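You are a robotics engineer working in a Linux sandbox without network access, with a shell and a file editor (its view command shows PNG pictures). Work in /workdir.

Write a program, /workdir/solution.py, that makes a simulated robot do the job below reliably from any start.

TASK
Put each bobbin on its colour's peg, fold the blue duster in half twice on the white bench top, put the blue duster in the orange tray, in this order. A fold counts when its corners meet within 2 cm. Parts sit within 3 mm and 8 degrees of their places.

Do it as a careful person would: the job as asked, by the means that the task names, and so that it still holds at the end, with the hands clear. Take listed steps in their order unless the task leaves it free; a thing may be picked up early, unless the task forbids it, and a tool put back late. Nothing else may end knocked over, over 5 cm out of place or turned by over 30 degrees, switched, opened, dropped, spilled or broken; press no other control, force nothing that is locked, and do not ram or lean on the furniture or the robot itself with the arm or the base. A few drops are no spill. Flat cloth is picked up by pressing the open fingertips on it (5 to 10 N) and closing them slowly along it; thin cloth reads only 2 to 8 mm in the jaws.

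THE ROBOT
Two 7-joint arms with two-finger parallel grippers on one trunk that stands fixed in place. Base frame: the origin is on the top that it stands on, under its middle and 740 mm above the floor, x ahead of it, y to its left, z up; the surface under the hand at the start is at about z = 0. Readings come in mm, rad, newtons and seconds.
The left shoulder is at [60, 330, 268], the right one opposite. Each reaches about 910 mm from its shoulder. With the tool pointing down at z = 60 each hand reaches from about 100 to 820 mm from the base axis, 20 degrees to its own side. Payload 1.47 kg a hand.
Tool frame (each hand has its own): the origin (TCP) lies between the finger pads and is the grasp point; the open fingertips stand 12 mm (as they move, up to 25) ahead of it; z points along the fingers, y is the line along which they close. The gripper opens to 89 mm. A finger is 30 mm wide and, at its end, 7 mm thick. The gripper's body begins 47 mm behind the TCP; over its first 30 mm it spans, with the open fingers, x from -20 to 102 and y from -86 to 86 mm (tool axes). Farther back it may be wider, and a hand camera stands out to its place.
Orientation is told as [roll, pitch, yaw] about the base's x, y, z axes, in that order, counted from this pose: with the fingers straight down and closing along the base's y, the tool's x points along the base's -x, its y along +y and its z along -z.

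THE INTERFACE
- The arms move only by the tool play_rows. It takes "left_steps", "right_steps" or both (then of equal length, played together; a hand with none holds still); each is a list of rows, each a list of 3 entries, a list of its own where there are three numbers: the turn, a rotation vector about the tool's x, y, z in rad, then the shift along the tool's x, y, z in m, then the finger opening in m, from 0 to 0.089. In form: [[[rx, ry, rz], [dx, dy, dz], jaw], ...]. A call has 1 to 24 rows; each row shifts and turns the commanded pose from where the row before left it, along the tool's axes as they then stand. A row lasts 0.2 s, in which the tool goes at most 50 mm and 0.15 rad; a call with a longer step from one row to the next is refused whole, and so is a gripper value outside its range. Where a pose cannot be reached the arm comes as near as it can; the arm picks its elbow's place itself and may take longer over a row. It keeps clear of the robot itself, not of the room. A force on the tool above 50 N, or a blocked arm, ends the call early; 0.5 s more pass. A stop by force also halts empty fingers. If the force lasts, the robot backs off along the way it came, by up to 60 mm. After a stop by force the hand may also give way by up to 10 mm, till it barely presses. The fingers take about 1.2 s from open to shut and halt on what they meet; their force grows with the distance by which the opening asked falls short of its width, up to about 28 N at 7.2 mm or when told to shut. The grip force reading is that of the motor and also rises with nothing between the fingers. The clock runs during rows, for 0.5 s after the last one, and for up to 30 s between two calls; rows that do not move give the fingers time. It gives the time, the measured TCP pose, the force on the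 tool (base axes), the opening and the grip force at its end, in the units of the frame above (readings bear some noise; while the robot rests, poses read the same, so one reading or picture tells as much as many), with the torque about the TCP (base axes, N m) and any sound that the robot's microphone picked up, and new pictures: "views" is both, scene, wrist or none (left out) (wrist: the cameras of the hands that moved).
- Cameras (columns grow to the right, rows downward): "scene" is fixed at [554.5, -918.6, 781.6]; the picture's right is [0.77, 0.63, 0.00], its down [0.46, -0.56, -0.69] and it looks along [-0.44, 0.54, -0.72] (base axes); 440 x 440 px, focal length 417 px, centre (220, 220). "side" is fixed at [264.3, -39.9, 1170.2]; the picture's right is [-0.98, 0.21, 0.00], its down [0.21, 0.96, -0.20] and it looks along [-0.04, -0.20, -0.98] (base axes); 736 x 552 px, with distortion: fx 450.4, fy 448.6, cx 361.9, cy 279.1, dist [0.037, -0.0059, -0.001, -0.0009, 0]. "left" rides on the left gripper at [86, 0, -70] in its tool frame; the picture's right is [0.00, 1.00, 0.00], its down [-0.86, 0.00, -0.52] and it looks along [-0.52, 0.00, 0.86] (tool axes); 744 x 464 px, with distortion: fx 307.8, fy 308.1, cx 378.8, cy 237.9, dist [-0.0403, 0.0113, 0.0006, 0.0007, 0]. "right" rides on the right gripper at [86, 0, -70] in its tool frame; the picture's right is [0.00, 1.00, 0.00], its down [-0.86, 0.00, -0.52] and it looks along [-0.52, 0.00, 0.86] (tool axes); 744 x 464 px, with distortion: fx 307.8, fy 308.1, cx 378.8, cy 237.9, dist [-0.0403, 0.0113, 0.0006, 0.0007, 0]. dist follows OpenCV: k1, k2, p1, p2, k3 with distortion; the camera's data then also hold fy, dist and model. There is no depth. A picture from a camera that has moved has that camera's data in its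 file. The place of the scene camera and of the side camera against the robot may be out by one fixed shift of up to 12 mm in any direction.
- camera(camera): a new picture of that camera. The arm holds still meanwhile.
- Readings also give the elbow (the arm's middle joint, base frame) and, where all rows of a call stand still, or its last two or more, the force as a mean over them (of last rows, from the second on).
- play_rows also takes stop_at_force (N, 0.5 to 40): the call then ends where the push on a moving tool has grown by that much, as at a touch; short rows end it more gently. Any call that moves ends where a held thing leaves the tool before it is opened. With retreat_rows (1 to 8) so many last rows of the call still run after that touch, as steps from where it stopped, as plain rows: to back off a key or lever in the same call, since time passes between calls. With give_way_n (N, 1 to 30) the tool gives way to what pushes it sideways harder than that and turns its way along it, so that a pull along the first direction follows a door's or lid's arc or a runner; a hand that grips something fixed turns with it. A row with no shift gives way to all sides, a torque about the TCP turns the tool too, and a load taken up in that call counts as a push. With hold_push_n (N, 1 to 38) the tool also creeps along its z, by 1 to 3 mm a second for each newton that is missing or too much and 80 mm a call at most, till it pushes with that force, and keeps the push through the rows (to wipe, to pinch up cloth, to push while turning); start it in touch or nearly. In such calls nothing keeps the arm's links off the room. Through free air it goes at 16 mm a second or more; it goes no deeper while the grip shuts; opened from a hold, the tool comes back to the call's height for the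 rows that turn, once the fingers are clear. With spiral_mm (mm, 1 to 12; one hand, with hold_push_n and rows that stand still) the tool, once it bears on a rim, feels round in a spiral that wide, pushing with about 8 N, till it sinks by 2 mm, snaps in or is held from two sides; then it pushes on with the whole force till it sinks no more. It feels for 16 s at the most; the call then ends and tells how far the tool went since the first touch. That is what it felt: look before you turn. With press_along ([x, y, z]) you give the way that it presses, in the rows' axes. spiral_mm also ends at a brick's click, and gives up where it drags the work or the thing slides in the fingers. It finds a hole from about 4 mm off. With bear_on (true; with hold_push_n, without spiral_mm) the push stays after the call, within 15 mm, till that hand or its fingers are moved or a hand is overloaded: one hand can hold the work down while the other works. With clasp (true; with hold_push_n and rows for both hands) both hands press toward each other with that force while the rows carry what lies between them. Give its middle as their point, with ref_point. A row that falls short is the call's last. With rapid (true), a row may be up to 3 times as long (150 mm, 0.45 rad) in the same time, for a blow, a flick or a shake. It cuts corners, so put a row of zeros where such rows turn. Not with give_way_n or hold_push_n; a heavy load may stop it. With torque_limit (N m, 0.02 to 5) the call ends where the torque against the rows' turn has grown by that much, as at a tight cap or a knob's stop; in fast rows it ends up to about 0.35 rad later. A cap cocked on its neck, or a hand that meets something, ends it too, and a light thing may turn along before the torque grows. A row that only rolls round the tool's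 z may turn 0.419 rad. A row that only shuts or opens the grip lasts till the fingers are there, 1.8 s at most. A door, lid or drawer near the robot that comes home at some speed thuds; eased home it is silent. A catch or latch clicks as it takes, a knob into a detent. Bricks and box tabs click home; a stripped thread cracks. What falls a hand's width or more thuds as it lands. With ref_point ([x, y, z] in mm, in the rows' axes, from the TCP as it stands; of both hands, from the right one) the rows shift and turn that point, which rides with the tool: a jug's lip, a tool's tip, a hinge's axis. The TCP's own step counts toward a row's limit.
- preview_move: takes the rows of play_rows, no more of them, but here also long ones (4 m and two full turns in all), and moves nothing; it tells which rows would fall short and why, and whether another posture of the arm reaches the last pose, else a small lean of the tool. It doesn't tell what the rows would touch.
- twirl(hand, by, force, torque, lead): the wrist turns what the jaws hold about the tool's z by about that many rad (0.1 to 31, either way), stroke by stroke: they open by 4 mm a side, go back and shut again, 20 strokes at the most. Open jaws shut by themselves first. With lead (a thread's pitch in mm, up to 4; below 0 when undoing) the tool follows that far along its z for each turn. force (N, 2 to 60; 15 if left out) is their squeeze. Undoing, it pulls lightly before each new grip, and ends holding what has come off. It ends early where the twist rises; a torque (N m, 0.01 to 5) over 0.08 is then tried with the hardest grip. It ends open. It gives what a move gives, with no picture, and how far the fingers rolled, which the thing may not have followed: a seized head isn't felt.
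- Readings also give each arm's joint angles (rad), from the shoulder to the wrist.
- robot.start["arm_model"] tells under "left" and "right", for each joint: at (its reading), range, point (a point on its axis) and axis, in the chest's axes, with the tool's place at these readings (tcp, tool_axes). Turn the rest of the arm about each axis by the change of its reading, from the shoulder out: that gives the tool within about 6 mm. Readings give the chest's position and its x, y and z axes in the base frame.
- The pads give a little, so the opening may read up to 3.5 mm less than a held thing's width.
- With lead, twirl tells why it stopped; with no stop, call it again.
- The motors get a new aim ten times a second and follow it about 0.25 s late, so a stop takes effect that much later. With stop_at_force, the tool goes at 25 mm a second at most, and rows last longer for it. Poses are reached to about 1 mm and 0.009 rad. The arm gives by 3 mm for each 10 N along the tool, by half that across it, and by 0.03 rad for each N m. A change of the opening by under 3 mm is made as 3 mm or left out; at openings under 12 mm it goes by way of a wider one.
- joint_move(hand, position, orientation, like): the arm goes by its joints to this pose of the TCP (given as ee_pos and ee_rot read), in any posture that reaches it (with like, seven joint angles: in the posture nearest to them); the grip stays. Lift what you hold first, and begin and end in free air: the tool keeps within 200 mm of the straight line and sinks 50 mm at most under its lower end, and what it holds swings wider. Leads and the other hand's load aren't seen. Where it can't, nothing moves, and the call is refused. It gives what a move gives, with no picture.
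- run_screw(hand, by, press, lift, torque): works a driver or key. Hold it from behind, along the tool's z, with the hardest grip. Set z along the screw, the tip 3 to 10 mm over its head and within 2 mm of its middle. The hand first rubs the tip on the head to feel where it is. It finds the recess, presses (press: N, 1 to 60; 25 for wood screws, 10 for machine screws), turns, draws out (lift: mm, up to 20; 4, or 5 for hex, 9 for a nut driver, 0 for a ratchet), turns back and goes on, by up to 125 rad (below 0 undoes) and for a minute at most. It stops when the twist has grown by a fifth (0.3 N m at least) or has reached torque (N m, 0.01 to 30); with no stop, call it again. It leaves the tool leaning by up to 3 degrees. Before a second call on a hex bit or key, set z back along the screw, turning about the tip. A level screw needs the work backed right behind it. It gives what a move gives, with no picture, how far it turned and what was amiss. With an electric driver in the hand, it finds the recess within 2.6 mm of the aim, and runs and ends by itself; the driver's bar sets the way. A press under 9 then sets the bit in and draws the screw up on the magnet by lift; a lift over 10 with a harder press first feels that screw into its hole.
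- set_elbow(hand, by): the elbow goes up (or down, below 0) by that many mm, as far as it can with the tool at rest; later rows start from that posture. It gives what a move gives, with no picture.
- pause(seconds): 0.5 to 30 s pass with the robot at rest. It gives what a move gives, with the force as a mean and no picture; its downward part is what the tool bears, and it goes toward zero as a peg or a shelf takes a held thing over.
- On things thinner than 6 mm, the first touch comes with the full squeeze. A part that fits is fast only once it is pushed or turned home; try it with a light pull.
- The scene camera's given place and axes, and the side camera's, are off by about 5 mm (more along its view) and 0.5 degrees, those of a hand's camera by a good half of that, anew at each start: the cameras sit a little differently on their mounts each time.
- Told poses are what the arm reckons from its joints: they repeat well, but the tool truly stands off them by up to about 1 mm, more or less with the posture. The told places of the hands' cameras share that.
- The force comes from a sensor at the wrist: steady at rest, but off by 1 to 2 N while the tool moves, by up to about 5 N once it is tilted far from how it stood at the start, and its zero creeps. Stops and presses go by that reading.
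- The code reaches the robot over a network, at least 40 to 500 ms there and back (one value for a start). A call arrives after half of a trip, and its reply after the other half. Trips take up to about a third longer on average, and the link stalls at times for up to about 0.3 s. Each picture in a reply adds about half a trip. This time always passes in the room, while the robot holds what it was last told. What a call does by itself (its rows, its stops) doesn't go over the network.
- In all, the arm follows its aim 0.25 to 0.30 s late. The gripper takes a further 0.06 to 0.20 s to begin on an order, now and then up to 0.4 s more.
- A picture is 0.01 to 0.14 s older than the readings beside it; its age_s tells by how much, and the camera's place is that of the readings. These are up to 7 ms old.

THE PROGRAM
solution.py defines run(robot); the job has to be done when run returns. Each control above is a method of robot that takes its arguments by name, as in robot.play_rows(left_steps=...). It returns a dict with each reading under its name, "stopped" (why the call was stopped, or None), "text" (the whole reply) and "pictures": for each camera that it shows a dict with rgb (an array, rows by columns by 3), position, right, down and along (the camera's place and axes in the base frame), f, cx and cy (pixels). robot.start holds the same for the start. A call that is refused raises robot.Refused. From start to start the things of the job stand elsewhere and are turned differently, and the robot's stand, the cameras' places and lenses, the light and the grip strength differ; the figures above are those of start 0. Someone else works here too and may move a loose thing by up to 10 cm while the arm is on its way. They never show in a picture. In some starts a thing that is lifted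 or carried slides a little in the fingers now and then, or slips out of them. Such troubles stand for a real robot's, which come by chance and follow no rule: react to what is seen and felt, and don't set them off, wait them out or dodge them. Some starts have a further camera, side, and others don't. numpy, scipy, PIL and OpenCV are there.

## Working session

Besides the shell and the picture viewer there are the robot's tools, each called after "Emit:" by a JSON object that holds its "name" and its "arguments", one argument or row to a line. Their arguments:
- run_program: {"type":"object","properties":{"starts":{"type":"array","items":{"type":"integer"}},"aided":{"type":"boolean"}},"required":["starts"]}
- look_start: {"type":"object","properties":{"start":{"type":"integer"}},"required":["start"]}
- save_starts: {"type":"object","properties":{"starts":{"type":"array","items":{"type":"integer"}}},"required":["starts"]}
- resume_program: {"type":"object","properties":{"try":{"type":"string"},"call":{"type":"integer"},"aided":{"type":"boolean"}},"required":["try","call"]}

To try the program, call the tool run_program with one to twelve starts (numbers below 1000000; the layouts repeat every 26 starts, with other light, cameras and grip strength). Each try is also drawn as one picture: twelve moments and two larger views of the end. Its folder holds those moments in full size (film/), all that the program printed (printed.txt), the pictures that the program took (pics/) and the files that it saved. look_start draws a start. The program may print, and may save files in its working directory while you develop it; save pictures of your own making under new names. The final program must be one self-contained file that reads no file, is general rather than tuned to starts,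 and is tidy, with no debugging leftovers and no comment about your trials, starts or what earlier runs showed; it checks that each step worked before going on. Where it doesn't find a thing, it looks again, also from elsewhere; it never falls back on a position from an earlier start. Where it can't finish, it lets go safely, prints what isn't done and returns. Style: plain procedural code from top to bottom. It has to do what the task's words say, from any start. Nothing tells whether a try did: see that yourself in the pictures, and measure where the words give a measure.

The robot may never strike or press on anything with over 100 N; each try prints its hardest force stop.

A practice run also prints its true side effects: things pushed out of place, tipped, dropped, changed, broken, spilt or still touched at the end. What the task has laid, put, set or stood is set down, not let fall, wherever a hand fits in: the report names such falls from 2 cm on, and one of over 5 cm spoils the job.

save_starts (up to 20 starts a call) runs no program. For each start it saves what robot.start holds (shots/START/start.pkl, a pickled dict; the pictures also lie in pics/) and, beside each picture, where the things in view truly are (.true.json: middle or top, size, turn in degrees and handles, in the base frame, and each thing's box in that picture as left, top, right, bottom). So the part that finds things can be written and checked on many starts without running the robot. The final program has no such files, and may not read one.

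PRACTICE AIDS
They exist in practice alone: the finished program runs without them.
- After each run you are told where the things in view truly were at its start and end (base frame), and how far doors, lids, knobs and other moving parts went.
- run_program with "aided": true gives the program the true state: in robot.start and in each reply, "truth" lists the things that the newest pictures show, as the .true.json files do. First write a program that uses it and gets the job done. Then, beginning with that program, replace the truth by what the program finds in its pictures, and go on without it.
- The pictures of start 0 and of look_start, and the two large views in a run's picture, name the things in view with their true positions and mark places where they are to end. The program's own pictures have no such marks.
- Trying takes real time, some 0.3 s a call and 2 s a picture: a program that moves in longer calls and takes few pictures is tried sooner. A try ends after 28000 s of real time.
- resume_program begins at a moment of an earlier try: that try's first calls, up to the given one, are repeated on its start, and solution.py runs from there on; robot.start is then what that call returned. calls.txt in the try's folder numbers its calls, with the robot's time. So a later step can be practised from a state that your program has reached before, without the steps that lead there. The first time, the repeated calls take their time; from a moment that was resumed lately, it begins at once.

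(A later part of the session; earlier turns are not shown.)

```bash
cd /workdir && wc -l src/* && cat dev/e9.py dev/e10.py && cat src/60_fold.py
```

```text
   87 src/00_head.py
  233 src/10_arm.py
  308 src/20_see.py
  409 src/30_bobbins.py
  127 src/40_cloth_see.py
  329 src/50_cloth.py
  271 src/60_fold.py
   34 src/90_main.py
 1798 total
def guard(f):
    def run(robot):
        try:
            f(robot)
        except Exception:
            import traceback
            trace("CRASH", traceback.format_exc())
    return run
def adopt():
    for hand in HANDS:
        now[hand + " jaw"] = 0.0 if gap_of(hand) < 12 else min(gap_of(hand), OPEN)
        yaw = heading(-across(axes_of(hand)[:2, 1])); outward = heading(place_of(hand)[:2] - foot(hand)) + 180
        now[hand + " turn"] = vec(outward + wrap(yaw - outward), 0, 0)
def spread_true():
    c = np.array(_TRUTH['blue duster']['own_corners'], float)
    return round(max(norm((a - b)[:2]) for a in c for b in c)), round(max(norm(a - b) for a in c for b in c))
BUDGET = 2400
class TimeUp(Exception): pass
_keep = keep
def keep(tag):
    _keep(tag)
    if _time.time() - _T0 > BUDGET and tag.startswith("folds0"): raise TimeUp()
_is_folded = is_folded
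def is_folded(duster, folds):
    ok = _is_folded(duster, folds)
    if _TRUTH: trace("VERDICT", folds, ok, "pic", _PIC[0], "tray" if beyond_tray(duster).max() < 0 else "bench", spread_true())
    return ok
_run = run
@guard
def run(robot):
    try:
        _run(robot)
        if _TRUTH: trace("END", spread_true())
    except TimeUp:
        trace("TIME UP")


# ---------------------------------------------------------------- folding

def within(tip, back, aside):
    """The point so far behind a corner, and so far in from the duster's side."""
    return tip + (-back, aside * np.sign(now["duster y"] - tip[1]))


def ends_seen(tips, reach, blunt=np.inf):
    """The corner that each hand's camera sees near its tip; None if one is missing or too blunt."""
    corners = {}
    for hand, tip in tips.items():
        duster = see_duster(look(hand))
        corners[hand] = duster and square_corner(duster, tip, np.sign(tip - (now["edge"] - 130, now["duster y"])), reach)
    trace("ends", now["edge"], corners)
    cloth_log("ends")
    found = all(corner and corner[1] <= blunt for corner in corners.values())
    return {hand: corner[0] for hand, corner in corners.items()} if found else None


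def pressing(hand, tip, z):
    """The pose of the nearly shut fingers over the cloth just behind a front corner."""
    return at(within(tip, 42, 20), z + FINGER_REACH), pointing(180 + 90 * side_of(hand)), 12.0


def slide(tips, goals):
    """Presses on front corners and slides them to their goals. Gives where they are then seen, or None."""
    move({hand: [pressing(hand, tip, 26)] for hand, tip in tips.items()}, 20.0)
    move({hand: [pressing(hand, tip, -3)] for hand, tip in tips.items()}, 5.0, stop_at_force=2)
    move({hand: [(None, None, None)] for hand in tips}, least=3, hold_push_n=3)
    move({hand: [pressing(hand, goal, grip_of(hand)[2])] for hand, goal in goals.items()}, 6.0, hold_push_n=3)
    move({hand: [pressing(hand, goal, z) for z in (26, 90)] for hand, goal in goals.items()}, 20.0)
    return ends_seen(goals, 40)


def bring_to_edge(tips):
    """Slides front corners till they jut out over the edge; any that droop are first slid back. Gives where they are, or None."""
    move({hand: [(None, None, 12.0)] for hand in tips})
    if not all(travel(hand, *pressing(hand, tips[hand], 90)[:2]) for hand in HANDS[::-1] if hand in tips):
        return None
    tips = ends_seen(tips, 40)
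    for _ in range(3):
        if tips and any(tip[0] > now["edge"] + 3 for tip in tips.values()):
            tips = slide(tips, {hand: tip - (40, 0) for hand, tip in tips.items()})
        elif tips:
            ends = np.array(list(tips.values()))
            y, half = ends[:, 1].mean(), norm(ends[0] - ends[-1]) / 2
            tips = slide(tips, {hand: vec(now["edge"] + JUT, y + side_of(hand) * half) for hand in tips})
            if tips and all(tip[0] > now["edge"] + 5 for tip in tips.values()):
                return {hand: vec(now["edge"] + JUT, tip[1]) for hand, tip in tips.items()}
    return None


def on_lower_finger(point, axes, jaw):
    """The tool's pose and opening that put the end of the lower finger's pad at a point."""
    reach = FINGER_REACH - 13 * (jaw / OPEN) ** 2.6
    return point - reach * axes[:, 2] + jaw / 2 * np.sign(axes[2, 1]) * axes[:, 1], axes, jaw


def scooping_way(hand, tip):
    """How a hand brings a finger up under a corner that juts out, close by the edge, and shuts on it; or None."""
    x, y = within(tip, BITE, ASIDE)
    for slant in (10, 25, 35, 45):
        yaw, bow = 180 + (90 + slant) * side_of(hand), -BOW * side_of(hand)
        axes, face = pointing(yaw, 0, bow), now["edge"] + 4 + 15 * np.sin(np.radians(slant))
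        way = [on_lower_finger(vec(*point), axes, jaw) for *point, jaw in (
            (face + 32, y, 40, 76), (face + 32, y, -32, 76), (face, y, -32, 76), (face, y, 7, 76),
            (x, y, 7, 76), (x, y, 7, 50), (x, y, 7, 25), (x, y, 7, 0), (x, y, 7, 0))]
        if posture(hand, way[1][0] + (12, 0, 0), axes) is not None:
            now[hand + " turn"] = vec(yaw, bow, 0)
            return way
    return None


def scoop(tips):
    """Brings front corners to the edge and takes them by their faces. Tells whether all are held."""
    tips = bring_to_edge(tips)
    if not tips:
        return False
    ways = {hand: scooping_way(hand, tip) for hand, tip in tips.items()}
    move({hand: [(None, None, 76.0)] for hand in ways})
    if not all(way and travel(hand, *way[0][:2], lowest=60) for hand, way in ways.items()):
        return False
    if move({hand: way[1:5] for hand, way in ways.items()}, stop_at_force=6):
        return False
    move({hand: way[5:] for hand, way in ways.items()}, least=3)
    cloth_log("scooped")
    return all(holds_cloth(hand) for hand in ways)


def lift_hem(swing):
    """Lifts the held corners and swings the fingers down. Gives half the distance of the hands, or None."""
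    held = carry({hand: [shifted(hand, -15, 0, 110) + (0, 0, 0, 0, 0, swing)] for hand in HANDS}, 20.0)
    return (grip_of("left") - grip_of("right"))[1] / 2 if held else None


def slip_out(hands):
    """Lifts the upper fingers, and draws the lower ones out from under what they hold."""
    for out in (0, 36):
        ways = {}
        for hand in hands:
            axes = axes_of(hand)
            end = place_of(hand) - on_lower_finger(np.zeros(3), axes, now[hand + " jaw"])[0]
            ways[hand] = [on_lower_finger(end - at(out * unit(axes[:2, 2]), 0), axes, 30.0)]
        move(ways, least=5)
    carry({hand: [shifted(hand, z=25), shifted(hand, 0, 90 * side_of(hand), 100)] for hand in hands})
    cloth_log("left")


def lay_on(places, way, turns):
    """Brings the held corners down on their places, coming along a way and turning the hands. Tells whether they were still held."""
    held = carry({hand: [(*(places[hand] - short * way), z, *(turns[hand] + share * (grip_of(hand)[3:] - turns[hand])))
                         for short, z, share in ((35, 60, 0.4), (8, 22, 0), (0, 11, 0))] for hand in HANDS}, 10.0)
    cloth_log("placed")
    return held


def carry_hem(stations, y, half, step):
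    """Takes the held hem through stations: how far behind the edge it is, and how high."""
    return carry({hand: [(now["edge"] - back, y + side_of(hand) * half, z, *grip_of(hand)[3:]) for back, z in stations]
                  for hand in HANDS}, step)


def front_corners(duster):
    """The ends of the duster's front side, for the left and the right hand."""
    return dict(zip(HANDS, quadrangle_of(duster)))


def lies_open(duster):
    """Whether more than half of the duster shows, with a long side toward the front."""
    left, right = quadrangle_of(duster)[:2]
    return duster["area"] > 0.52 * DUSTER ** 2 and left[1] - right[1] > 250 and abs(left[0] - right[0]) < 180


def fold_first(duster):
    """Hangs the duster from its front corners, draws it in over the edge, and lays these corners on the free ones.

    If a corner is not as it should be, they are laid down short, for the free ones to be taken next. Tells whether it folded.
    """
    tips = front_corners(duster)
    hang = 2 * DUSTER - side_along(duster, tips["left"] - tips["right"]) - BITE
    half = scoop(tips) and lift_hem(BOW)
    y = now["duster y"] = min(beside_tray(0), -210)
    if not half or not carry_hem([(-45, hang + 30)], y, half - 2, 25.0):
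        return False
    now["robot"].pause(seconds=2.0)
    cloth_log("hangs")
    clean = all(gap_of(hand) < ONE_LAYER for hand in HANDS)
    carry_hem([(-55, hang - 120)], y, half - 2, 20.0)
    for height in (232, 246):
        if not carry_hem([(120, 230), (235, height), (245, 165), (170, 160), (115, 115)], y, half - 2, 17.0):
            return False
        tips = ends_seen({hand: vec(now["edge"] - 35, y + side_of(hand) * DUSTER / 2) for hand in HANDS}, 80, BLUNT)
        if not tips or all(tip[0] < now["edge"] - 3 for tip in tips.values()):
            break
    span = norm(tips["left"] - tips["right"]) if tips else 0
    clean = clean and span > DUSTER - 25 and abs(span - 2 * (half + ASIDE)) < 22
    trace("clean", clean, span, 2 * (half + ASIDE))
    y = (tips["left"][1] + tips["right"][1]) / 2 if clean else y
    places = {hand: vec(tips[hand][0] - 24 if clean else now["edge"] - 170, y + side_of(hand) * (half - 2)) for hand in HANDS}
    held = lay_on(places, vec(1, 0), {hand: grip_of(hand)[3:] * (1, 1, 0) for hand in HANDS})
    slip_out(HANDS)
    return held and clean


def take_left_side(duster):
    """The right hand takes the two left corners, and the left hand the fold's end behind them. Gives the left hand's bite, or None."""
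    front_left, _, _, back_left = quadrangle_of(duster)
    if not scoop({"right": front_left}) or not ONE_LAYER < gap_of("right") < 6 or not carry({"right": [shifted("right", z=6)]}, 8.0):
        return None
    now["left turn"], end = vec(0, 0, 0), {"left": back_left + (now["edge"] + JUT - front_left[0], 0)}
    for jaw in END_JAWS:
        go("left", jaw=jaw)
        end = end and travel("left", at(end["left"] + (10, 0), HOVER), pointing(0)) and ends_seen(end, 60)
        if end and pinch("left", end["left"] + (13, 5 - jaw / 2), vec(0, -1), 0, jaw, 8.0, jaw / 2):
            return jaw - 5
    return None


def fold_second(duster):
    """Lifts the left side of the halved duster, which draws the rest near, and turns it over. Tells whether it folded."""
    bite = take_left_side(duster)
    if not bite:
        return False
    top = min(now["tray"][1] - TRAY_HALF + 5, 10)
    left, right = grip_of("left"), grip_of("right")
    span, x = right[0] - left[0], max(front_corners(duster)["right"][0] - BITE, now["edge"] - 75)
    path = (((left[1] + top) / 2, 100, right[3:]), (top, 225, (150, 15, -35)), (top - 20, 165, (180, 0, -45)),
            (top - 65, 160, (210, -15, -35)), (top - 120, 115, (240, -30, -20)))
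    if not carry({"left": [(x - span, y, z, 0) for y, z, _ in path],
                  "right": [(x, y + (bite - ASIDE) * share, z, *turn) for (y, z, turn), share in zip(path, (0.7, 0, 0, -0.5, -0.7))]}, 16.0):
        return False
    now["duster y"] = top - 120
    tips = ends_seen({"left": vec(x - span, top - 230), "right": vec(x + BITE, top - 230)}, 80)
    if not tips:
        return False
    ahead = unit(tips["right"] - tips["left"])
    place = tips["right"] - 24 * ahead + 9 * across(ahead)
    held = lay_on({"left": place - (span - 1) * ahead + (0.7 * bite - ASIDE) * across(ahead), "right": place}, -across(ahead),
                  {"left": vec(heading(ahead), 0, 0), "right": vec(275, -BOW, 0)})
    slip_out(["right"])
    let_go(["left"], 40.0)
    return held


def lay_in_tray(duster):
    """Takes the folded duster by its front corners, sets its back down at the tray's back and lays it forward."""
    front_left, front_right, back_right, back_left = quadrangle_of(duster)
    depth = (front_left + front_right - back_left - back_right)[0] / 2 - BITE
    half = scoop(front_corners(duster)) and all(3 < gap_of(hand) < 10 for hand in HANDS) and lift_hem(30)
    if not half or not carry_hem([(60, depth + 70)], now["duster y"], half, 25.0):
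        return
    carry_hem([(60, depth + 70)], now["tray"][1], half, 25.0)
    for hand in HANDS:
        now["reading"] = now["robot"].set_elbow(hand=hand, by=100)
    for ahead, z in ((70, depth + 70), (10, depth + 60)):
        x, y = max(now["tray"][0] - TRAY_HALF + 30, 150), now["tray"][1]
        if not carry_hem([(now["edge"] - x - ahead, z)], y, half, 20.0):
            return
        tray = see_tray([look(hand) for hand in HANDS])
        now["tray"] = now["tray"] if tray is None else tray
    cloth_log("over tray")
    x, y = max(now["tray"][0] - TRAY_HALF + 30, 150), now["tray"][1]
    now["duster y"] = y
    carry({hand: [(x + 10, y + side_of(hand) * half, depth + 60, *grip_of(hand)[3:])]
           + [(x + (depth - 5) * cosine, y + side_of(hand) * half, TRAY_FLOOR + 10 + (depth - 15) * sine, *grip_of(hand)[3:5], 20 + 10 * sine)
              for cosine, sine in map(toward, (85, 65, 45, 25, 10, 0))] for hand in HANDS}, 12.0)
    cloth_log("in tray")
    slip_out(HANDS)


def is_folded(duster, folds):
    """Whether the duster has the outline that so many folds give it."""
    corners = quadrangle_of(duster)
    sides = np.linalg.norm(corners - np.roll(corners, -1, axis=0), axis=1)
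    fill = duster["area"] / cv2.contourArea(corners.astype(np.float32))
    trace("outline", folds, corners.round().tolist(), sides, fill)
    return np.abs(sides - DUSTER / vec(folds, 2, folds, 2)).max() < 36 and abs(fill - 1.05) < 0.12


def beyond_tray(duster):
    """How far each point of the duster's outline lies outside the tray."""
    return np.abs((duster["outline"] - now["tray"][:2]) @ plane_turn(now["tray"][2])).max(axis=1) - TRAY_HALF


def fold_duster():
    """Looks at the duster and takes the next step, until it lies in the tray folded twice; a spoilt fold is done afresh."""
    find_tray()
    now["duster y"], folds, tries = now["tray"][1] - 350, 0, 0
    for _ in range(ROUNDS):
        duster = find_duster()
        if folds and not is_folded(duster, folds):
            folds, tries = 0, TRIES
        keep(f"folds{folds}_{_}")
        if folds == 2:
            find_tray()
            if beyond_tray(duster).max() < -4:
                return
        if tries >= TRIES or (folds == 0 and not lies_open(duster)) or (folds == 2 and beyond_tray(duster).min() < -20):
            spread(duster)
            folds, tries = 0, 0
        elif folds == 2:
            lay_in_tray(duster)
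            tries += 1
        elif fold_second(duster) if folds else fold_first(duster):
            folds, tries = folds + 1, 0
        else:
            tries += 1
        put_down()
    raise GiveUp("the duster is not folded and in the tray")
```

```bash
cd /workdir && cat src/50_cloth.py src/90_main.py
```

```text
# ---------------------------------------------------------------- handling cloth

def view_from_above(hand, y):
    """A view of the bench's front part, left and right of y; None if the hand cannot get there."""
    rise(hand, 110)
    y = np.clip(y, foot(hand)[1] - 480, foot(hand)[1] + 480)
    for back, height, pitch in ((70, 350, -2), (50, 350, 0), (110, 290, 8)):
        if travel(hand, vec(now["front"] - back, y, height), pointing(180, pitch)):
            return look(hand)
    return None


def find_tray():
    for hand, y in (("left", now["tray"][1]), ("left", 400), ("left", 0), ("right", 100)):
        park(other_hand(hand))
        view = view_from_above(hand, y)
        tray = view and see_tray([view])
        if tray is not None:
            now["tray"] = tray
            return
    raise GiveUp("the tray is not in sight")


def find_duster(hand="right"):
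    """Looks at all of the duster from above."""
    park(other_hand(hand))
    go(hand, jaw=OPEN)
    best = None
    for y in (None, None, -500, -150, 200, None):
        view = view_from_above(hand, now["duster y"] if y is None else y)
        duster = view and see_duster(view)
        if duster and (best is None or duster["area"] > 0.9 * best["area"]):
            best, now["duster y"], now["edge"] = duster, duster["middle"][1], see_front(view)
            if duster["area"] > 12000 and duster["hidden"].mean() < 0.03 and abs(now["duster y"] - place_of(hand)[1]) < 170:
                break
    if best is None:
        raise GiveUp("the duster is not in sight")
    cloth_log("survey", best)
    return best


def holds_cloth(hand):
    return now[hand + " jaw"] == 0 and gap_of(hand) > 0.5


def grip_of(hand):
    """Where the fingertips are; then the hand's yaw, how far it bows aside, and how far its fingers are swung to the front."""
    return vec(*(place_of(hand) + FINGER_REACH * axes_of(hand)[:, 2]), *now[hand + " turn"])


def carry_pose(hand, grip):
    """The tool pose for a grip, tilted as far as the arm needs."""
    radial = grip[:2] - foot(hand)
    yaw = heading(radial) + 180 + np.clip(grip[3] - heading(radial) - 180, -165, 165)
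    wanted = spin(vec(0, -1, 0), np.radians(grip[5])) @ pointing(yaw, 0, grip[4])
    tilts = (0, -10, 10, -20, 20, -30, 30, -40, 40, 50, 60, 70)
    for margin, tilt in (*itertools.product((-5,) if grip[4] and grip[2] < 70 else (28, 10, -100), tilts), (0, 0)):
        axes = spin(at(-across(unit(radial)), 0), np.radians(tilt)) @ wanted
        place = grip[:3] - FINGER_REACH * axes[:, 2]
        joints = posture(hand, place, axes, margin=margin)
        if joints is not None and (margin < 28 or unfolded(joints)):
            break
    return place, axes, None


def carry(paths, step=30.0, **options):
    """Takes one hand or both through their grips; upright where these give a yaw only. Tells whether the cloth is still held."""
    paths = {hand: np.array([grip_of(hand)] + [(*grip, 0, 0)[:6] for grip in path]) for hand, path in paths.items()}
    lengths = np.max([np.linalg.norm(np.diff(path[:, :3], axis=0), axis=1) for path in paths.values()], axis=0)
    stopped = move({hand: [carry_pose(hand, grip) for a, b, length in zip(path, path[1:], lengths)
                           for grip in np.linspace(a, b, int(length / 90) + 2)[1:]] for hand, path in paths.items()}, step, **options)
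    for hand, path in paths.items():
        now[hand + " turn"] = path[-1, 3:]
    return all(holds_cloth(hand) for hand in paths) and (not stopped or "stop_at_force" in options)


def shifted(hand, x=0.0, y=0.0, z=0.0):
    return grip_of(hand) + (x, y, z, 0, 0, 0)


def let_go(hands, opening=PINCH_JAW):
    move({hand: [(None, None, opening)] for hand in hands}, least=8)
    move({hand: [(place_of(hand) + 30 * UP, None, None)] for hand in hands}, 12.0)
    carry({hand: [shifted(hand, z=70)[:4]] for hand in hands})


def off_holder(x, y):
    """The nearest place, to the left or ahead, at which the fingers can come down beside the holder."""
    places = (vec(x, y) + distance * way for distance in itertools.count(0, 5) for way in (vec(0, 1), vec(0.5, 0.5), vec(0.4, 0)))
    return next(xy for xy in places if not on_holder(xy, 48) and norm(xy - foot("right")) > 125)


def put_down():
    """Lowers whatever cloth is still held to the bench, and opens both hands."""
    holding = [hand for hand in HANDS if holds_cloth(hand)]
    for hand in HANDS:
        if hand not in holding:
            go(hand, jaw=OPEN)
            park(hand)
    if holding:
        grips = {hand: grip_of(hand) for hand in holding}
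        middle = np.mean([grip[1] for grip in grips.values()])
        shift = np.clip(middle, now["tray"][1] - 520, now["tray"][1] - 300) - middle
        if max(grip[2] for grip in grips.values()) > 45:
            carry({hand: [(*off_holder(now["front"] - 170, y + shift), level, yaw) for level in (max(z / 2, 25), 25)]
                   for hand, (_, y, z, yaw, *_) in grips.items()})
        let_go(holding)


def finger_space(xy, inward, jaw, margin=4):
    """Whether open fingers round a point stay on the bench, off the holder and off the tray's rim."""
    fingers = xy + np.array([s * inward + t * across(inward) for s in np.linspace(-1, 1, 4) * (jaw / 2 + 8) for t in (-15, 0, 15)])
    beyond = np.abs((fingers - now["tray"][:2]) @ plane_turn(now["tray"][2])) - (TRAY_HALF - 15)
    off_tray = np.linalg.norm(np.maximum(beyond, 0), axis=1).min() > 15 + margin or beyond.max() < 0
    return xy[0] < now["front"] - 8 - margin and not on_holder(fingers, 2 + margin).any() and off_tray


def over(xy, z, axes):
    """The tool's place at a height, with the lowest part of its fingertips above a point."""
    return at(xy - FINGER_REACH * axes[:2, 2] + 11 * np.clip(axes[2, 0] / 0.15, -1, 1) * axes[:2, 0], z)


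def pinch_plans(hand, xy, inward, jaw):
    """The ways (yaw, pitch, hover posture) in which a hand can pinch at a point, closing along a direction; upright ones first."""
    outward = heading(xy - foot(hand)) + 180
    turns = sorted((wrap(heading(inward) + side - outward) for side in (90, -90)), key=abs)
    for pitch, turn in itertools.product((0, -9, 9, -18, 18), turns):
        if abs(turn) < 155 and finger_space(xy, inward, jaw):
            axes = pointing(outward + turn, pitch)
            joints = hover_posture(hand, over(xy, 20, axes), axes)
            if joints is not None:
                yield outward + turn, pitch, joints


def close_look(hand, xy, plan):
    """Hovers over a point with the fingers ready, and gives the duster as seen from there; or None."""
    rise(hand, 110)
    go(hand, jaw=PINCH_JAW)
    now[hand + " turn"], axes = vec(plan[0], 0, 0), pointing(*plan[:2])
    return see_duster(look(hand)) if travel(hand, over(xy, HOVER, axes), axes, plan[2], HOVER - 10) else None


def pinch(hand, xy, inward, pitch, jaw, lift=20.0, follow=0.0):
    """Presses the open fingertips on the cloth, closes them along it and lifts a little. Tells whether it is held."""
    now[hand + " turn"][0] += wrap(2 * (heading(inward) + 90 - grip_of(hand)[3])) / 2
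    axes = pointing(grip_of(hand)[3], pitch)
    go(hand, over(xy, 80, axes), axes, jaw)
    go(hand, over(xy, 58, axes), axes, stop_at_force=5)
    go(hand, over(xy, 10, axes), axes, step=5.0, stop_at_force=3)
    trace("touched", hand, place_of(hand), inward, pitch)
    press = {"hold_push_n": 7, "press_along": (axes.T @ -UP).tolist()}
    go(hand, least=2, **press)
    go(hand, place_of(hand) + at(follow * inward, 0), jaw=0.0, least=10, **press)
    go(hand, place_of(hand) + lift * UP, step=9.0)
    cloth_log("pinched " + hand)
    if not holds_cloth(hand):
        let_go([hand])
    return holds_cloth(hand)


def corner_near(duster, xy, reach):
    corners = [corner for corner in (duster["corners"] if duster else []) if norm(corner["tip"] - xy) < reach]
    return max(corners, key=lambda corner: corner["score"] - norm(corner["tip"] - xy) / 60, default=None)


def pinch_point(corner):
    """Where to pinch a corner along its middle line, so that the outer finger comes down just beyond its tip."""
    return corner["tip"] + (PINCH_JAW / 2 - 8) * corner["inward"]


def corner_plan(hand, corner):
    return next(pinch_plans(hand, pinch_point(corner), corner["inward"], PINCH_JAW), None)


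def pinch_corner(hand, corner, plan, lift=20.0):
    """Looks closely at a corner and pinches it. Tells whether it is held."""
    duster = close_look(hand, pinch_point(corner), plan)
    seen = corner_near(duster, corner["tip"], 45 if corner["score"] > 0.3 else 25)
    trace("corner", hand, corner["tip"], corner["score"], seen and (seen["tip"], seen["score"]))
    if seen is None and duster:
        nearest = min(duster["outline"], key=lambda point: norm(point - corner["tip"]))
        seen = {**corner, "tip": nearest} if norm(nearest - corner["tip"]) < 25 else None
    if seen is None or not finger_space(pinch_point(seen), seen["inward"], PINCH_JAW, -2):
        return False
    return pinch(hand, pinch_point(seen), seen["inward"], plan[1], PINCH_JAW, lift)


def pinch_best(hand, corners, merit):
    """Pinches the best corner within reach, passing over places where that has failed. Tells whether it is held."""
    def worth(corner):
        return merit(corner) - 0.5 * sum(norm(corner["tip"] - tip) < 30 for tip in now["missed"])

    for corner in sorted(corners, key=worth, reverse=True):
        plan = corner_plan(hand, corner)
        if plan:
            now["missed"] = [] if pinch_corner(hand, corner, plan) else now["missed"] + [corner["tip"]]
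            return holds_cloth(hand)
    return False


# ---------------------------------------------------------------- spreading

def pointedness(duster, corner):
    """How far a corner stands out of the duster, from 0 to 1."""
    return 1 - np.sum(np.linalg.norm(duster["inner"] - corner["tip"], axis=1) < 50) * 1.5 ** 2 / (np.pi * 50 ** 2 / 2)


def draw_out():
    """Hangs the duster from the right hand and lays it down drawn out, so that a corner trails. Tells whether it is still held."""
    first = min(now["tray"][1] - TRAY_HALF - 40, 150)
    lanes = (now["front"] - back for back in range(150, 80, -5))
    x = next((x for x in lanes if not on_holder(grid((x, first - 560), (x + 1, first), 20.0), 50).any()), now["front"] - 80)
    top, y = np.sqrt(2) * DUSTER - 5, grip_of("right")[1]
    if not carry({"right": [(x, y, 330, 180), (x, (y + first) / 2, top, 180), (x, first, top, 180)]}, 40.0):
        return False
    now["reading"] = now["robot"].pause(seconds=1.0)
    cloth_log("hanging")
    path = ((15, top - 35), (190, top - 150), (520, 60), (570, 25), (535, 22))
    return carry({"right": [(x, first - ahead, z, 180) for ahead, z in path]})


def trailing_corners(hand, y, way):
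    """The corners that the free hand sees lying farthest along a way, and how far the duster reaches from the other hand."""
    view = view_from_above(hand, y)
    duster, grip = view and see_duster(view), grip_of(other_hand(hand))[:2]
    if not duster:
        return [], 0.0
    cloth_log("trailing", duster)
    end = (duster["outline"] @ way).max()
    corners = [corner for corner in duster["corners"] if corner["tip"] @ way > end - 90 and norm(corner["tip"] - grip) > 170]
    return corners, np.linalg.norm(duster["outline"] - grip, axis=1).max()


def take_trailing_corner(hand, y, way, thickest):
    """With the free hand, pinches the corner that lies farthest along a way; a thicker grip is tried anew. Tells whether both hold."""
    for last in (False, False, True):
        if pinch_best(hand, trailing_corners(hand, y, way)[0], lambda corner: corner["score"] + corner["tip"] @ way / 80):
            if last or gap_of(hand) < thickest:
                break
            let_go([hand])
    return all(holds_cloth(hand) for hand in HANDS)


def draw_out_fully(duster):
    """Draws the duster out, and again by what trails, till it is as long as from corner to corner. Tells whether it is held."""
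    middle = {"tip": duster["middle"], "inward": vec(0, 1), "score": -2.0}
    corners, way = duster["corners"] + [middle], vec(0, -1)
    for last in (False, False, False, True):
        def merit(corner):
            return pointedness(duster, corner) * (way[1] < 0) + 0.3 * corner["score"] + corner["tip"] @ way / 400

        if not pinch_best("right", corners, merit) or not draw_out():
            return False
        way = vec(0, 1)
        corners, length = trailing_corners("left", grip_of("right")[1] + 400, way)
        trace("drawn length", length)
        if last or length > DUSTER + 10:
            return True
        let_go(["right"])
        park("left")


def beside_tray(half):
    """The y of the middle of a place beside the tray and clear of the holder, for hands so far to each side of it."""
    for gap in (55, 44, 34, 24, 15, 8):
        y = now["tray"][1] - TRAY_HALF - gap - max(half + 16, ALONG_STRIPES / 2)
        if not on_holder(grid((now["front"] - 250, y - ALONG_STRIPES / 2), (now["front"], y), 10.0)).any():
            break
    return y


def abreast(y, back, z, half, yaws):
    """Grips for both hands, to each side of a y, so far back from the bench's front edge."""
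    places = {hand: (now["front"] - back, y + side_of(hand) * half) for hand in HANDS}
    return {hand: vec(*(off_holder(*xy) if z < 105 else xy), z, yaws[hand]) for hand, xy in places.items()}


def carry_both(stations, step=30.0, **options):
    return carry({hand: [station[hand] for station in stations] for hand in HANDS}, step, **options)


def hang_taut(longest):
    """Lifts the duster between the hands and draws it taut. Gives half their distance and their yaws; None if it is lost."""
    span = (grip_of("left") - grip_of("right"))[:2]
    yaws = {hand: grip_of(hand)[3] + 90 - heading(span) for hand in HANDS}
    lifted = {hand: shifted(hand, z=100) for hand in HANDS}
    half = min(norm(span), longest) / 2 - 5
    if not carry_both([lifted, abreast(beside_tray(half), 60, DUSTER, half, yaws)], 35.0):
        return None
    middle = (grip_of("left") + grip_of("right")) / 2
    apart = {hand: vec(middle[0], middle[1] + side_of(hand) * longest / 2, *grip_of(hand)[2:]) for hand in HANDS}
    if not carry_both([apart], 2.5, stop_at_force=4):
        return None
    half = (grip_of("left") - grip_of("right"))[1] / 2 - 5 * bool(now["reading"]["stopped"])
    trace("stretched", half, now["reading"]["stopped"] is not None, now["reading"]["left_contact_force"], now["reading"]["right_contact_force"])
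    cloth_log("taut")
    return half, yaws


def lay_slantwise(half, yaws):
    """Lays down a duster that hangs from opposite corners, with the other two toward the front."""
    depth = min(DUSTER ** 2 / (2 * half + 55), DUSTER - 45)
    path = ((10, depth + 30, 0), (25, depth + 10, 0), (90, depth - 35, 0), (235, max(depth - 200, 80), 0), (245, 70, 0), (235, 22, 10))
    return carry_both([abreast(beside_tray(half), back, z, half - slack, yaws) for back, z, slack in path], 22.0)


def spread_out(half, yaws):
    """Draws the hanging duster over the bench's front edge, which smooths it, until its front part lies flat."""
    y = now["duster y"] = beside_tray(0)
    if carry_both([abreast(y, -35, DUSTER, half, yaws)], 20.0):
        now["reading"] = now["robot"].pause(seconds=1.5)
        path = ((-35, 305), (0, 300), (125, 265), (242, 170), (275, 100), (280, 25))
        carry_both([abreast(y, back, z, half, yaws) for back, z in path], 20.0)
        cloth_log("spread")


def spread(duster):
    """Gets two neighbouring corners into the hands, as what trails when the duster is laid down is a corner, and lays it out."""
    if not draw_out_fully(duster) or not take_trailing_corner("left", grip_of("right")[1] + 400, vec(0, 1), OPEN):
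        return
    hung = hang_taut(np.sqrt(2) * DUSTER - 55)
    if not hung or not lay_slantwise(*hung):
        return
    let_go(["right"])
    hung = take_trailing_corner("right", grip_of("left")[1] - 250, vec(1, 0), 3.5) and hang_taut(DUSTER - 30)
    if hung:
        spread_out(*hung)


# ---------------------------------------------------------------- the job

def begin(robot):
    now.clear()
    now.update({"robot": robot, "reading": robot.start, "front": 500.0, "seated": [], "failed": [], "missed": [],
                "tray": vec(300, 200, 0)})
    read_arm_model(robot.start)
    for hand in HANDS:
        now[hand + " jaw"], now[hand + " turn"], now[hand + " camera"] = min(gap_of(hand), OPEN), np.zeros(3), np.zeros(6)


def let_go_safely():
    for hand in HANDS:
        if holds_bobbin(hand):
            go(hand, at(place_of(hand), 22), step=4.0, stop_at_force=4)
            release_bobbin(hand, 70.0)
    if "holder" in now:
        put_down()


def run(robot):
    begin(robot)
    try:
        put_bobbins(survey())
        keep('bobbins')
        fold_duster()
        print("Done: the bobbins are on their pegs, and the duster lies in the tray, folded twice.")
    except (GiveUp, robot.Refused) as reason:
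        trace("GAVE UP", reason)
        undone = [f"the {colour} bobbin on its peg" for colour in COLOURS if colour not in now["seated"]]
        print(f"Stopped, as {reason}. Not done:", ", ".join(undone + ["the duster folded twice and in the tray"]))
        let_go_safely()
```

```bash
cd /workdir && cat src/40_cloth_see.py
```

```text
# ---------------------------------------------------------------- duster and tray in pictures

def disc(diameter):
    return cv2.getStructuringElement(cv2.MORPH_ELLIPSE, (int(diameter) | 1,) * 2)


def see_duster(view, level=3.0, cell=1.5):
    """The duster's outline (counter-clockwise, a point every 1.5 mm), stripes and corners; None if it is not seen."""
    xy = grid((20, -950), (now["front"] + 120, 750), cell)
    colours, seen = sample(view, xy, level)
    red, green, blue = np.moveaxis(np.log(np.maximum(balanced(view, colours), 0.02)), -1, 0)
    tint, chill = (cv2.GaussianBlur(blue - other, (0, 0), 0.7) for other in (red, green))
    eye, free = view["place"], seen.copy()
    for height in (PLATE_TOP, PLATE_TOP + BOBBIN_HEIGHT):
        scale = (eye[2] - level) / (eye[2] - height)
        free &= np.linalg.norm(xy - eye[:2] - scale * (peg_of("blue") - eye[:2]), axis=2) > DISC_RADIUS * scale + 2
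    dark = cv2.morphologyEx((free & (tint > 0.26) & (chill > 0.12)).astype(np.uint8), cv2.MORPH_OPEN, disc(2))
    distance = np.minimum(cv2.distanceTransform(1 - dark, cv2.DIST_L2, 3), 1000) * cell
    bench = seen & (distance > 15) & (distance < 45) & (green > -0.6) & (np.abs(tint) < 0.15)
    if not bench.any():
        return None
    pale = free & (distance < 13) & (tint > np.median(tint[bench]) + 0.1) & (chill > np.median(chill[bench]) + 0.055)
    mask = cv2.morphologyEx(cv2.morphologyEx(dark | pale, cv2.MORPH_OPEN, disc(2)), cv2.MORPH_CLOSE, disc(8 / cell))
    contour = max(cv2.findContours(mask, cv2.RETR_EXTERNAL, cv2.CHAIN_APPROX_NONE)[0], key=cv2.contourArea, default=None)
    if contour is None or cv2.contourArea(contour) * cell ** 2 < 1500:
        return None
    cells = contour[::1 if cv2.contourArea(contour[..., ::-1].copy(), True) > 0 else -1, 0, ::-1]
    points = ndimage.gaussian_filter1d(xy[tuple(cells.T)], 0.8, axis=0, mode="wrap")
    lengths = np.concatenate([[0], np.cumsum(np.linalg.norm(np.diff(points, axis=0), axis=1))])
    stations = np.arange(0, lengths[-1], 1.5)
    outline = np.column_stack([np.interp(stations, lengths, c) for c in points.T])
    hidden = cv2.dilate((~seen).astype(np.uint8), disc(10 / cell))[tuple(cells.T)]
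    slopes = (cv2.Sobel(tint, cv2.CV_32F, 0, 1) + 1j * cv2.Sobel(tint, cv2.CV_32F, 1, 0)) ** 2
    inner = cv2.erode(mask, disc(8 / cell)) > 0
    duster = {"outline": outline, "hidden": np.interp(stations, lengths, hidden) > 0,
              "inner": xy[inner], "slopes": slopes[inner], "area": cv2.contourArea(outline.astype(np.float32))}
    duster["middle"] = duster["inner"].mean(axis=0) if inner.any() else outline.mean(axis=0)
    duster["corners"] = sorted(find_corners(duster), key=lambda corner: -corner["score"])
    return duster


def edge_from(points):
    """Fits the edge along points that lead away from a corner: a point on it, and its direction."""
    middle = points.mean(axis=0)
    direction = np.linalg.svd(points - middle)[2][0]
    return middle, direction * np.sign(direction @ (points[-1] - points[0]))


def find_corners(duster):
    """The outline's points; a point scores near 1 if it is sharp, square and in line with the stripes, as a true corner is."""
    outline = duster["outline"]
    before, after = outline - np.roll(outline, 10, axis=0), np.roll(outline, -10, axis=0) - outline
    bends = wrap(np.degrees(np.arctan2(after[:, 1], after[:, 0]) - np.arctan2(before[:, 1], before[:, 0])))
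    for i in np.flatnonzero((bends > 40) & (bends == ndimage.maximum_filter1d(bends, 21, mode="wrap"))):
        if duster["hidden"].take(np.arange(i - 14, i + 15), mode="wrap").any():
            continue
        middles, edges = zip(*(edge_from(outline.take(i + way * np.arange(3, 19), axis=0, mode="wrap")) for way in (1, -1)))
        opening = wrap(heading(edges[1]) - heading(edges[0]))
        tip = outline[i]
        if 30 < opening < 150:
            tip = middles[0] + edges[0] * np.linalg.solve(np.column_stack([edges[0], -edges[1]]), middles[1] - middles[0])[0]
        blunt = norm(tip - outline[i])
        slopes = duster["slopes"][np.linalg.norm(duster["inner"] - outline[i], axis=1) < 42]
        stripes = np.degrees(np.angle(slopes.sum())) / 2
        askew = np.mean([abs(wrap(4 * (heading(edge) - stripes))) / 4 for edge in edges])
        score = np.exp(-((opening - 90) / 25) ** 2 - (askew / 16) ** 2 - (max(blunt - 2.5, 0) / 2.5) ** 2)
        yield {"tip": tip if blunt < 6 else outline[i], "score": float(score),
               "inward": unit(unit(after[i]) - unit(before[i])) if score < 0.2 else unit(edges[0] + edges[1])}


def side_along(duster, direction):
    """The length of the duster's side that runs in a direction, told by the stripes."""
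    crosses = abs(wrap(2 * heading(direction) - np.degrees(np.angle(duster["slopes"].sum())))) < 90
    return ACROSS_STRIPES if crosses else ALONG_STRIPES


def square_corner(duster, near, outward, reach):
    """The tip of a corner near a place that points a way (x, y), and how far it falls short of where its hems cross; or None."""
    outline = duster["outline"]
    found = np.flatnonzero((np.linalg.norm(outline - near, axis=1) < reach) & ~duster["hidden"])
    if not len(found):
        return None
    apex = found[(outline[found] @ outward).argmax()]
    slopes = duster["slopes"][np.linalg.norm(duster["inner"] - outline[apex], axis=1) < 70]
    frame = plane_turn(wrap(2 * np.degrees(np.angle(slopes.sum()))) / 4) * outward
    local = (outline.take(apex + np.arange(-45, 46), axis=0, mode="wrap") - outline[apex]) @ frame
    hems = [local[(local[:, 1 - k] < -10) & (local[:, 1 - k] > -50) & (local[:, k] > local[:, 1 - k]), k] for k in (0, 1)]
    if min(map(len, hems)) < 8:
        return outline[apex], np.inf
    crossing, diagonal = outline[apex] + frame @ np.array([np.median(hem) for hem in hems]), unit(frame.sum(axis=1))
    short = (crossing - outline[apex]) @ diagonal
    return crossing - short / 2 * diagonal if abs(short) < BLUNT else outline[apex], short


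def quadrangle_of(duster):
    """The four corners of a squarish outline: front left, front right, back right, back left."""
    facing = wrap(4 * cv2.minAreaRect(duster["outline"].astype(np.float32))[2]) / 4
    return np.array([duster["outline"][(duster["outline"] @ toward(facing + turn)).argmax()] for turn in (45, -45, -135, 135)])


def see_front(view):
    """The x of the bench's very edge."""
    xy = grid((now["front"] - 25, view["place"][1] - 300), (now["front"] + 30, view["place"][1] + 300), 1.0)
    colours, seen = sample(view, xy, 0)
    shades = balanced(view, colours)
    drop = -np.diff(shades[:, seen.all(axis=0) & is_bare(shades[:8]).all(axis=0)].sum(axis=(1, 2)))
    weights = np.maximum(drop - drop.max() / 2, 1e-6)
    return float(weights @ (xy[1:, 0, 0] - 0.5) / weights.sum())


def see_tray(views):
    """The tray's middle and turn, if the pictures show all its sides; else None."""
    xy = grid((-50, -600), (now["front"] + 150, 800), 3.0)
    orange = np.zeros(xy.shape[:2], np.uint8)
    for view in views:
        colours, seen = sample(view, xy, TRAY_RIM)
        orange |= colour_fit(balanced(view, colours), "copper") * seen > 0.4
    orange[on_holder(xy, 40)] = 0
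    _, labels, stats, _ = cv2.connectedComponentsWithStats(cv2.morphologyEx(orange, cv2.MORPH_OPEN, disc(2)))
    points = xy[(labels > 0) & (stats[labels, cv2.CC_STAT_AREA] > 300)]
    if not len(points):
        return None
    middle, size, turn = cv2.minAreaRect(points.astype(np.float32))
    trace("tray", middle, size, turn)
    return vec(*middle, wrap(4 * turn) / 4) if np.all(np.abs(np.array(size) - 2 * TRAY_HALF) < 25) else None
```

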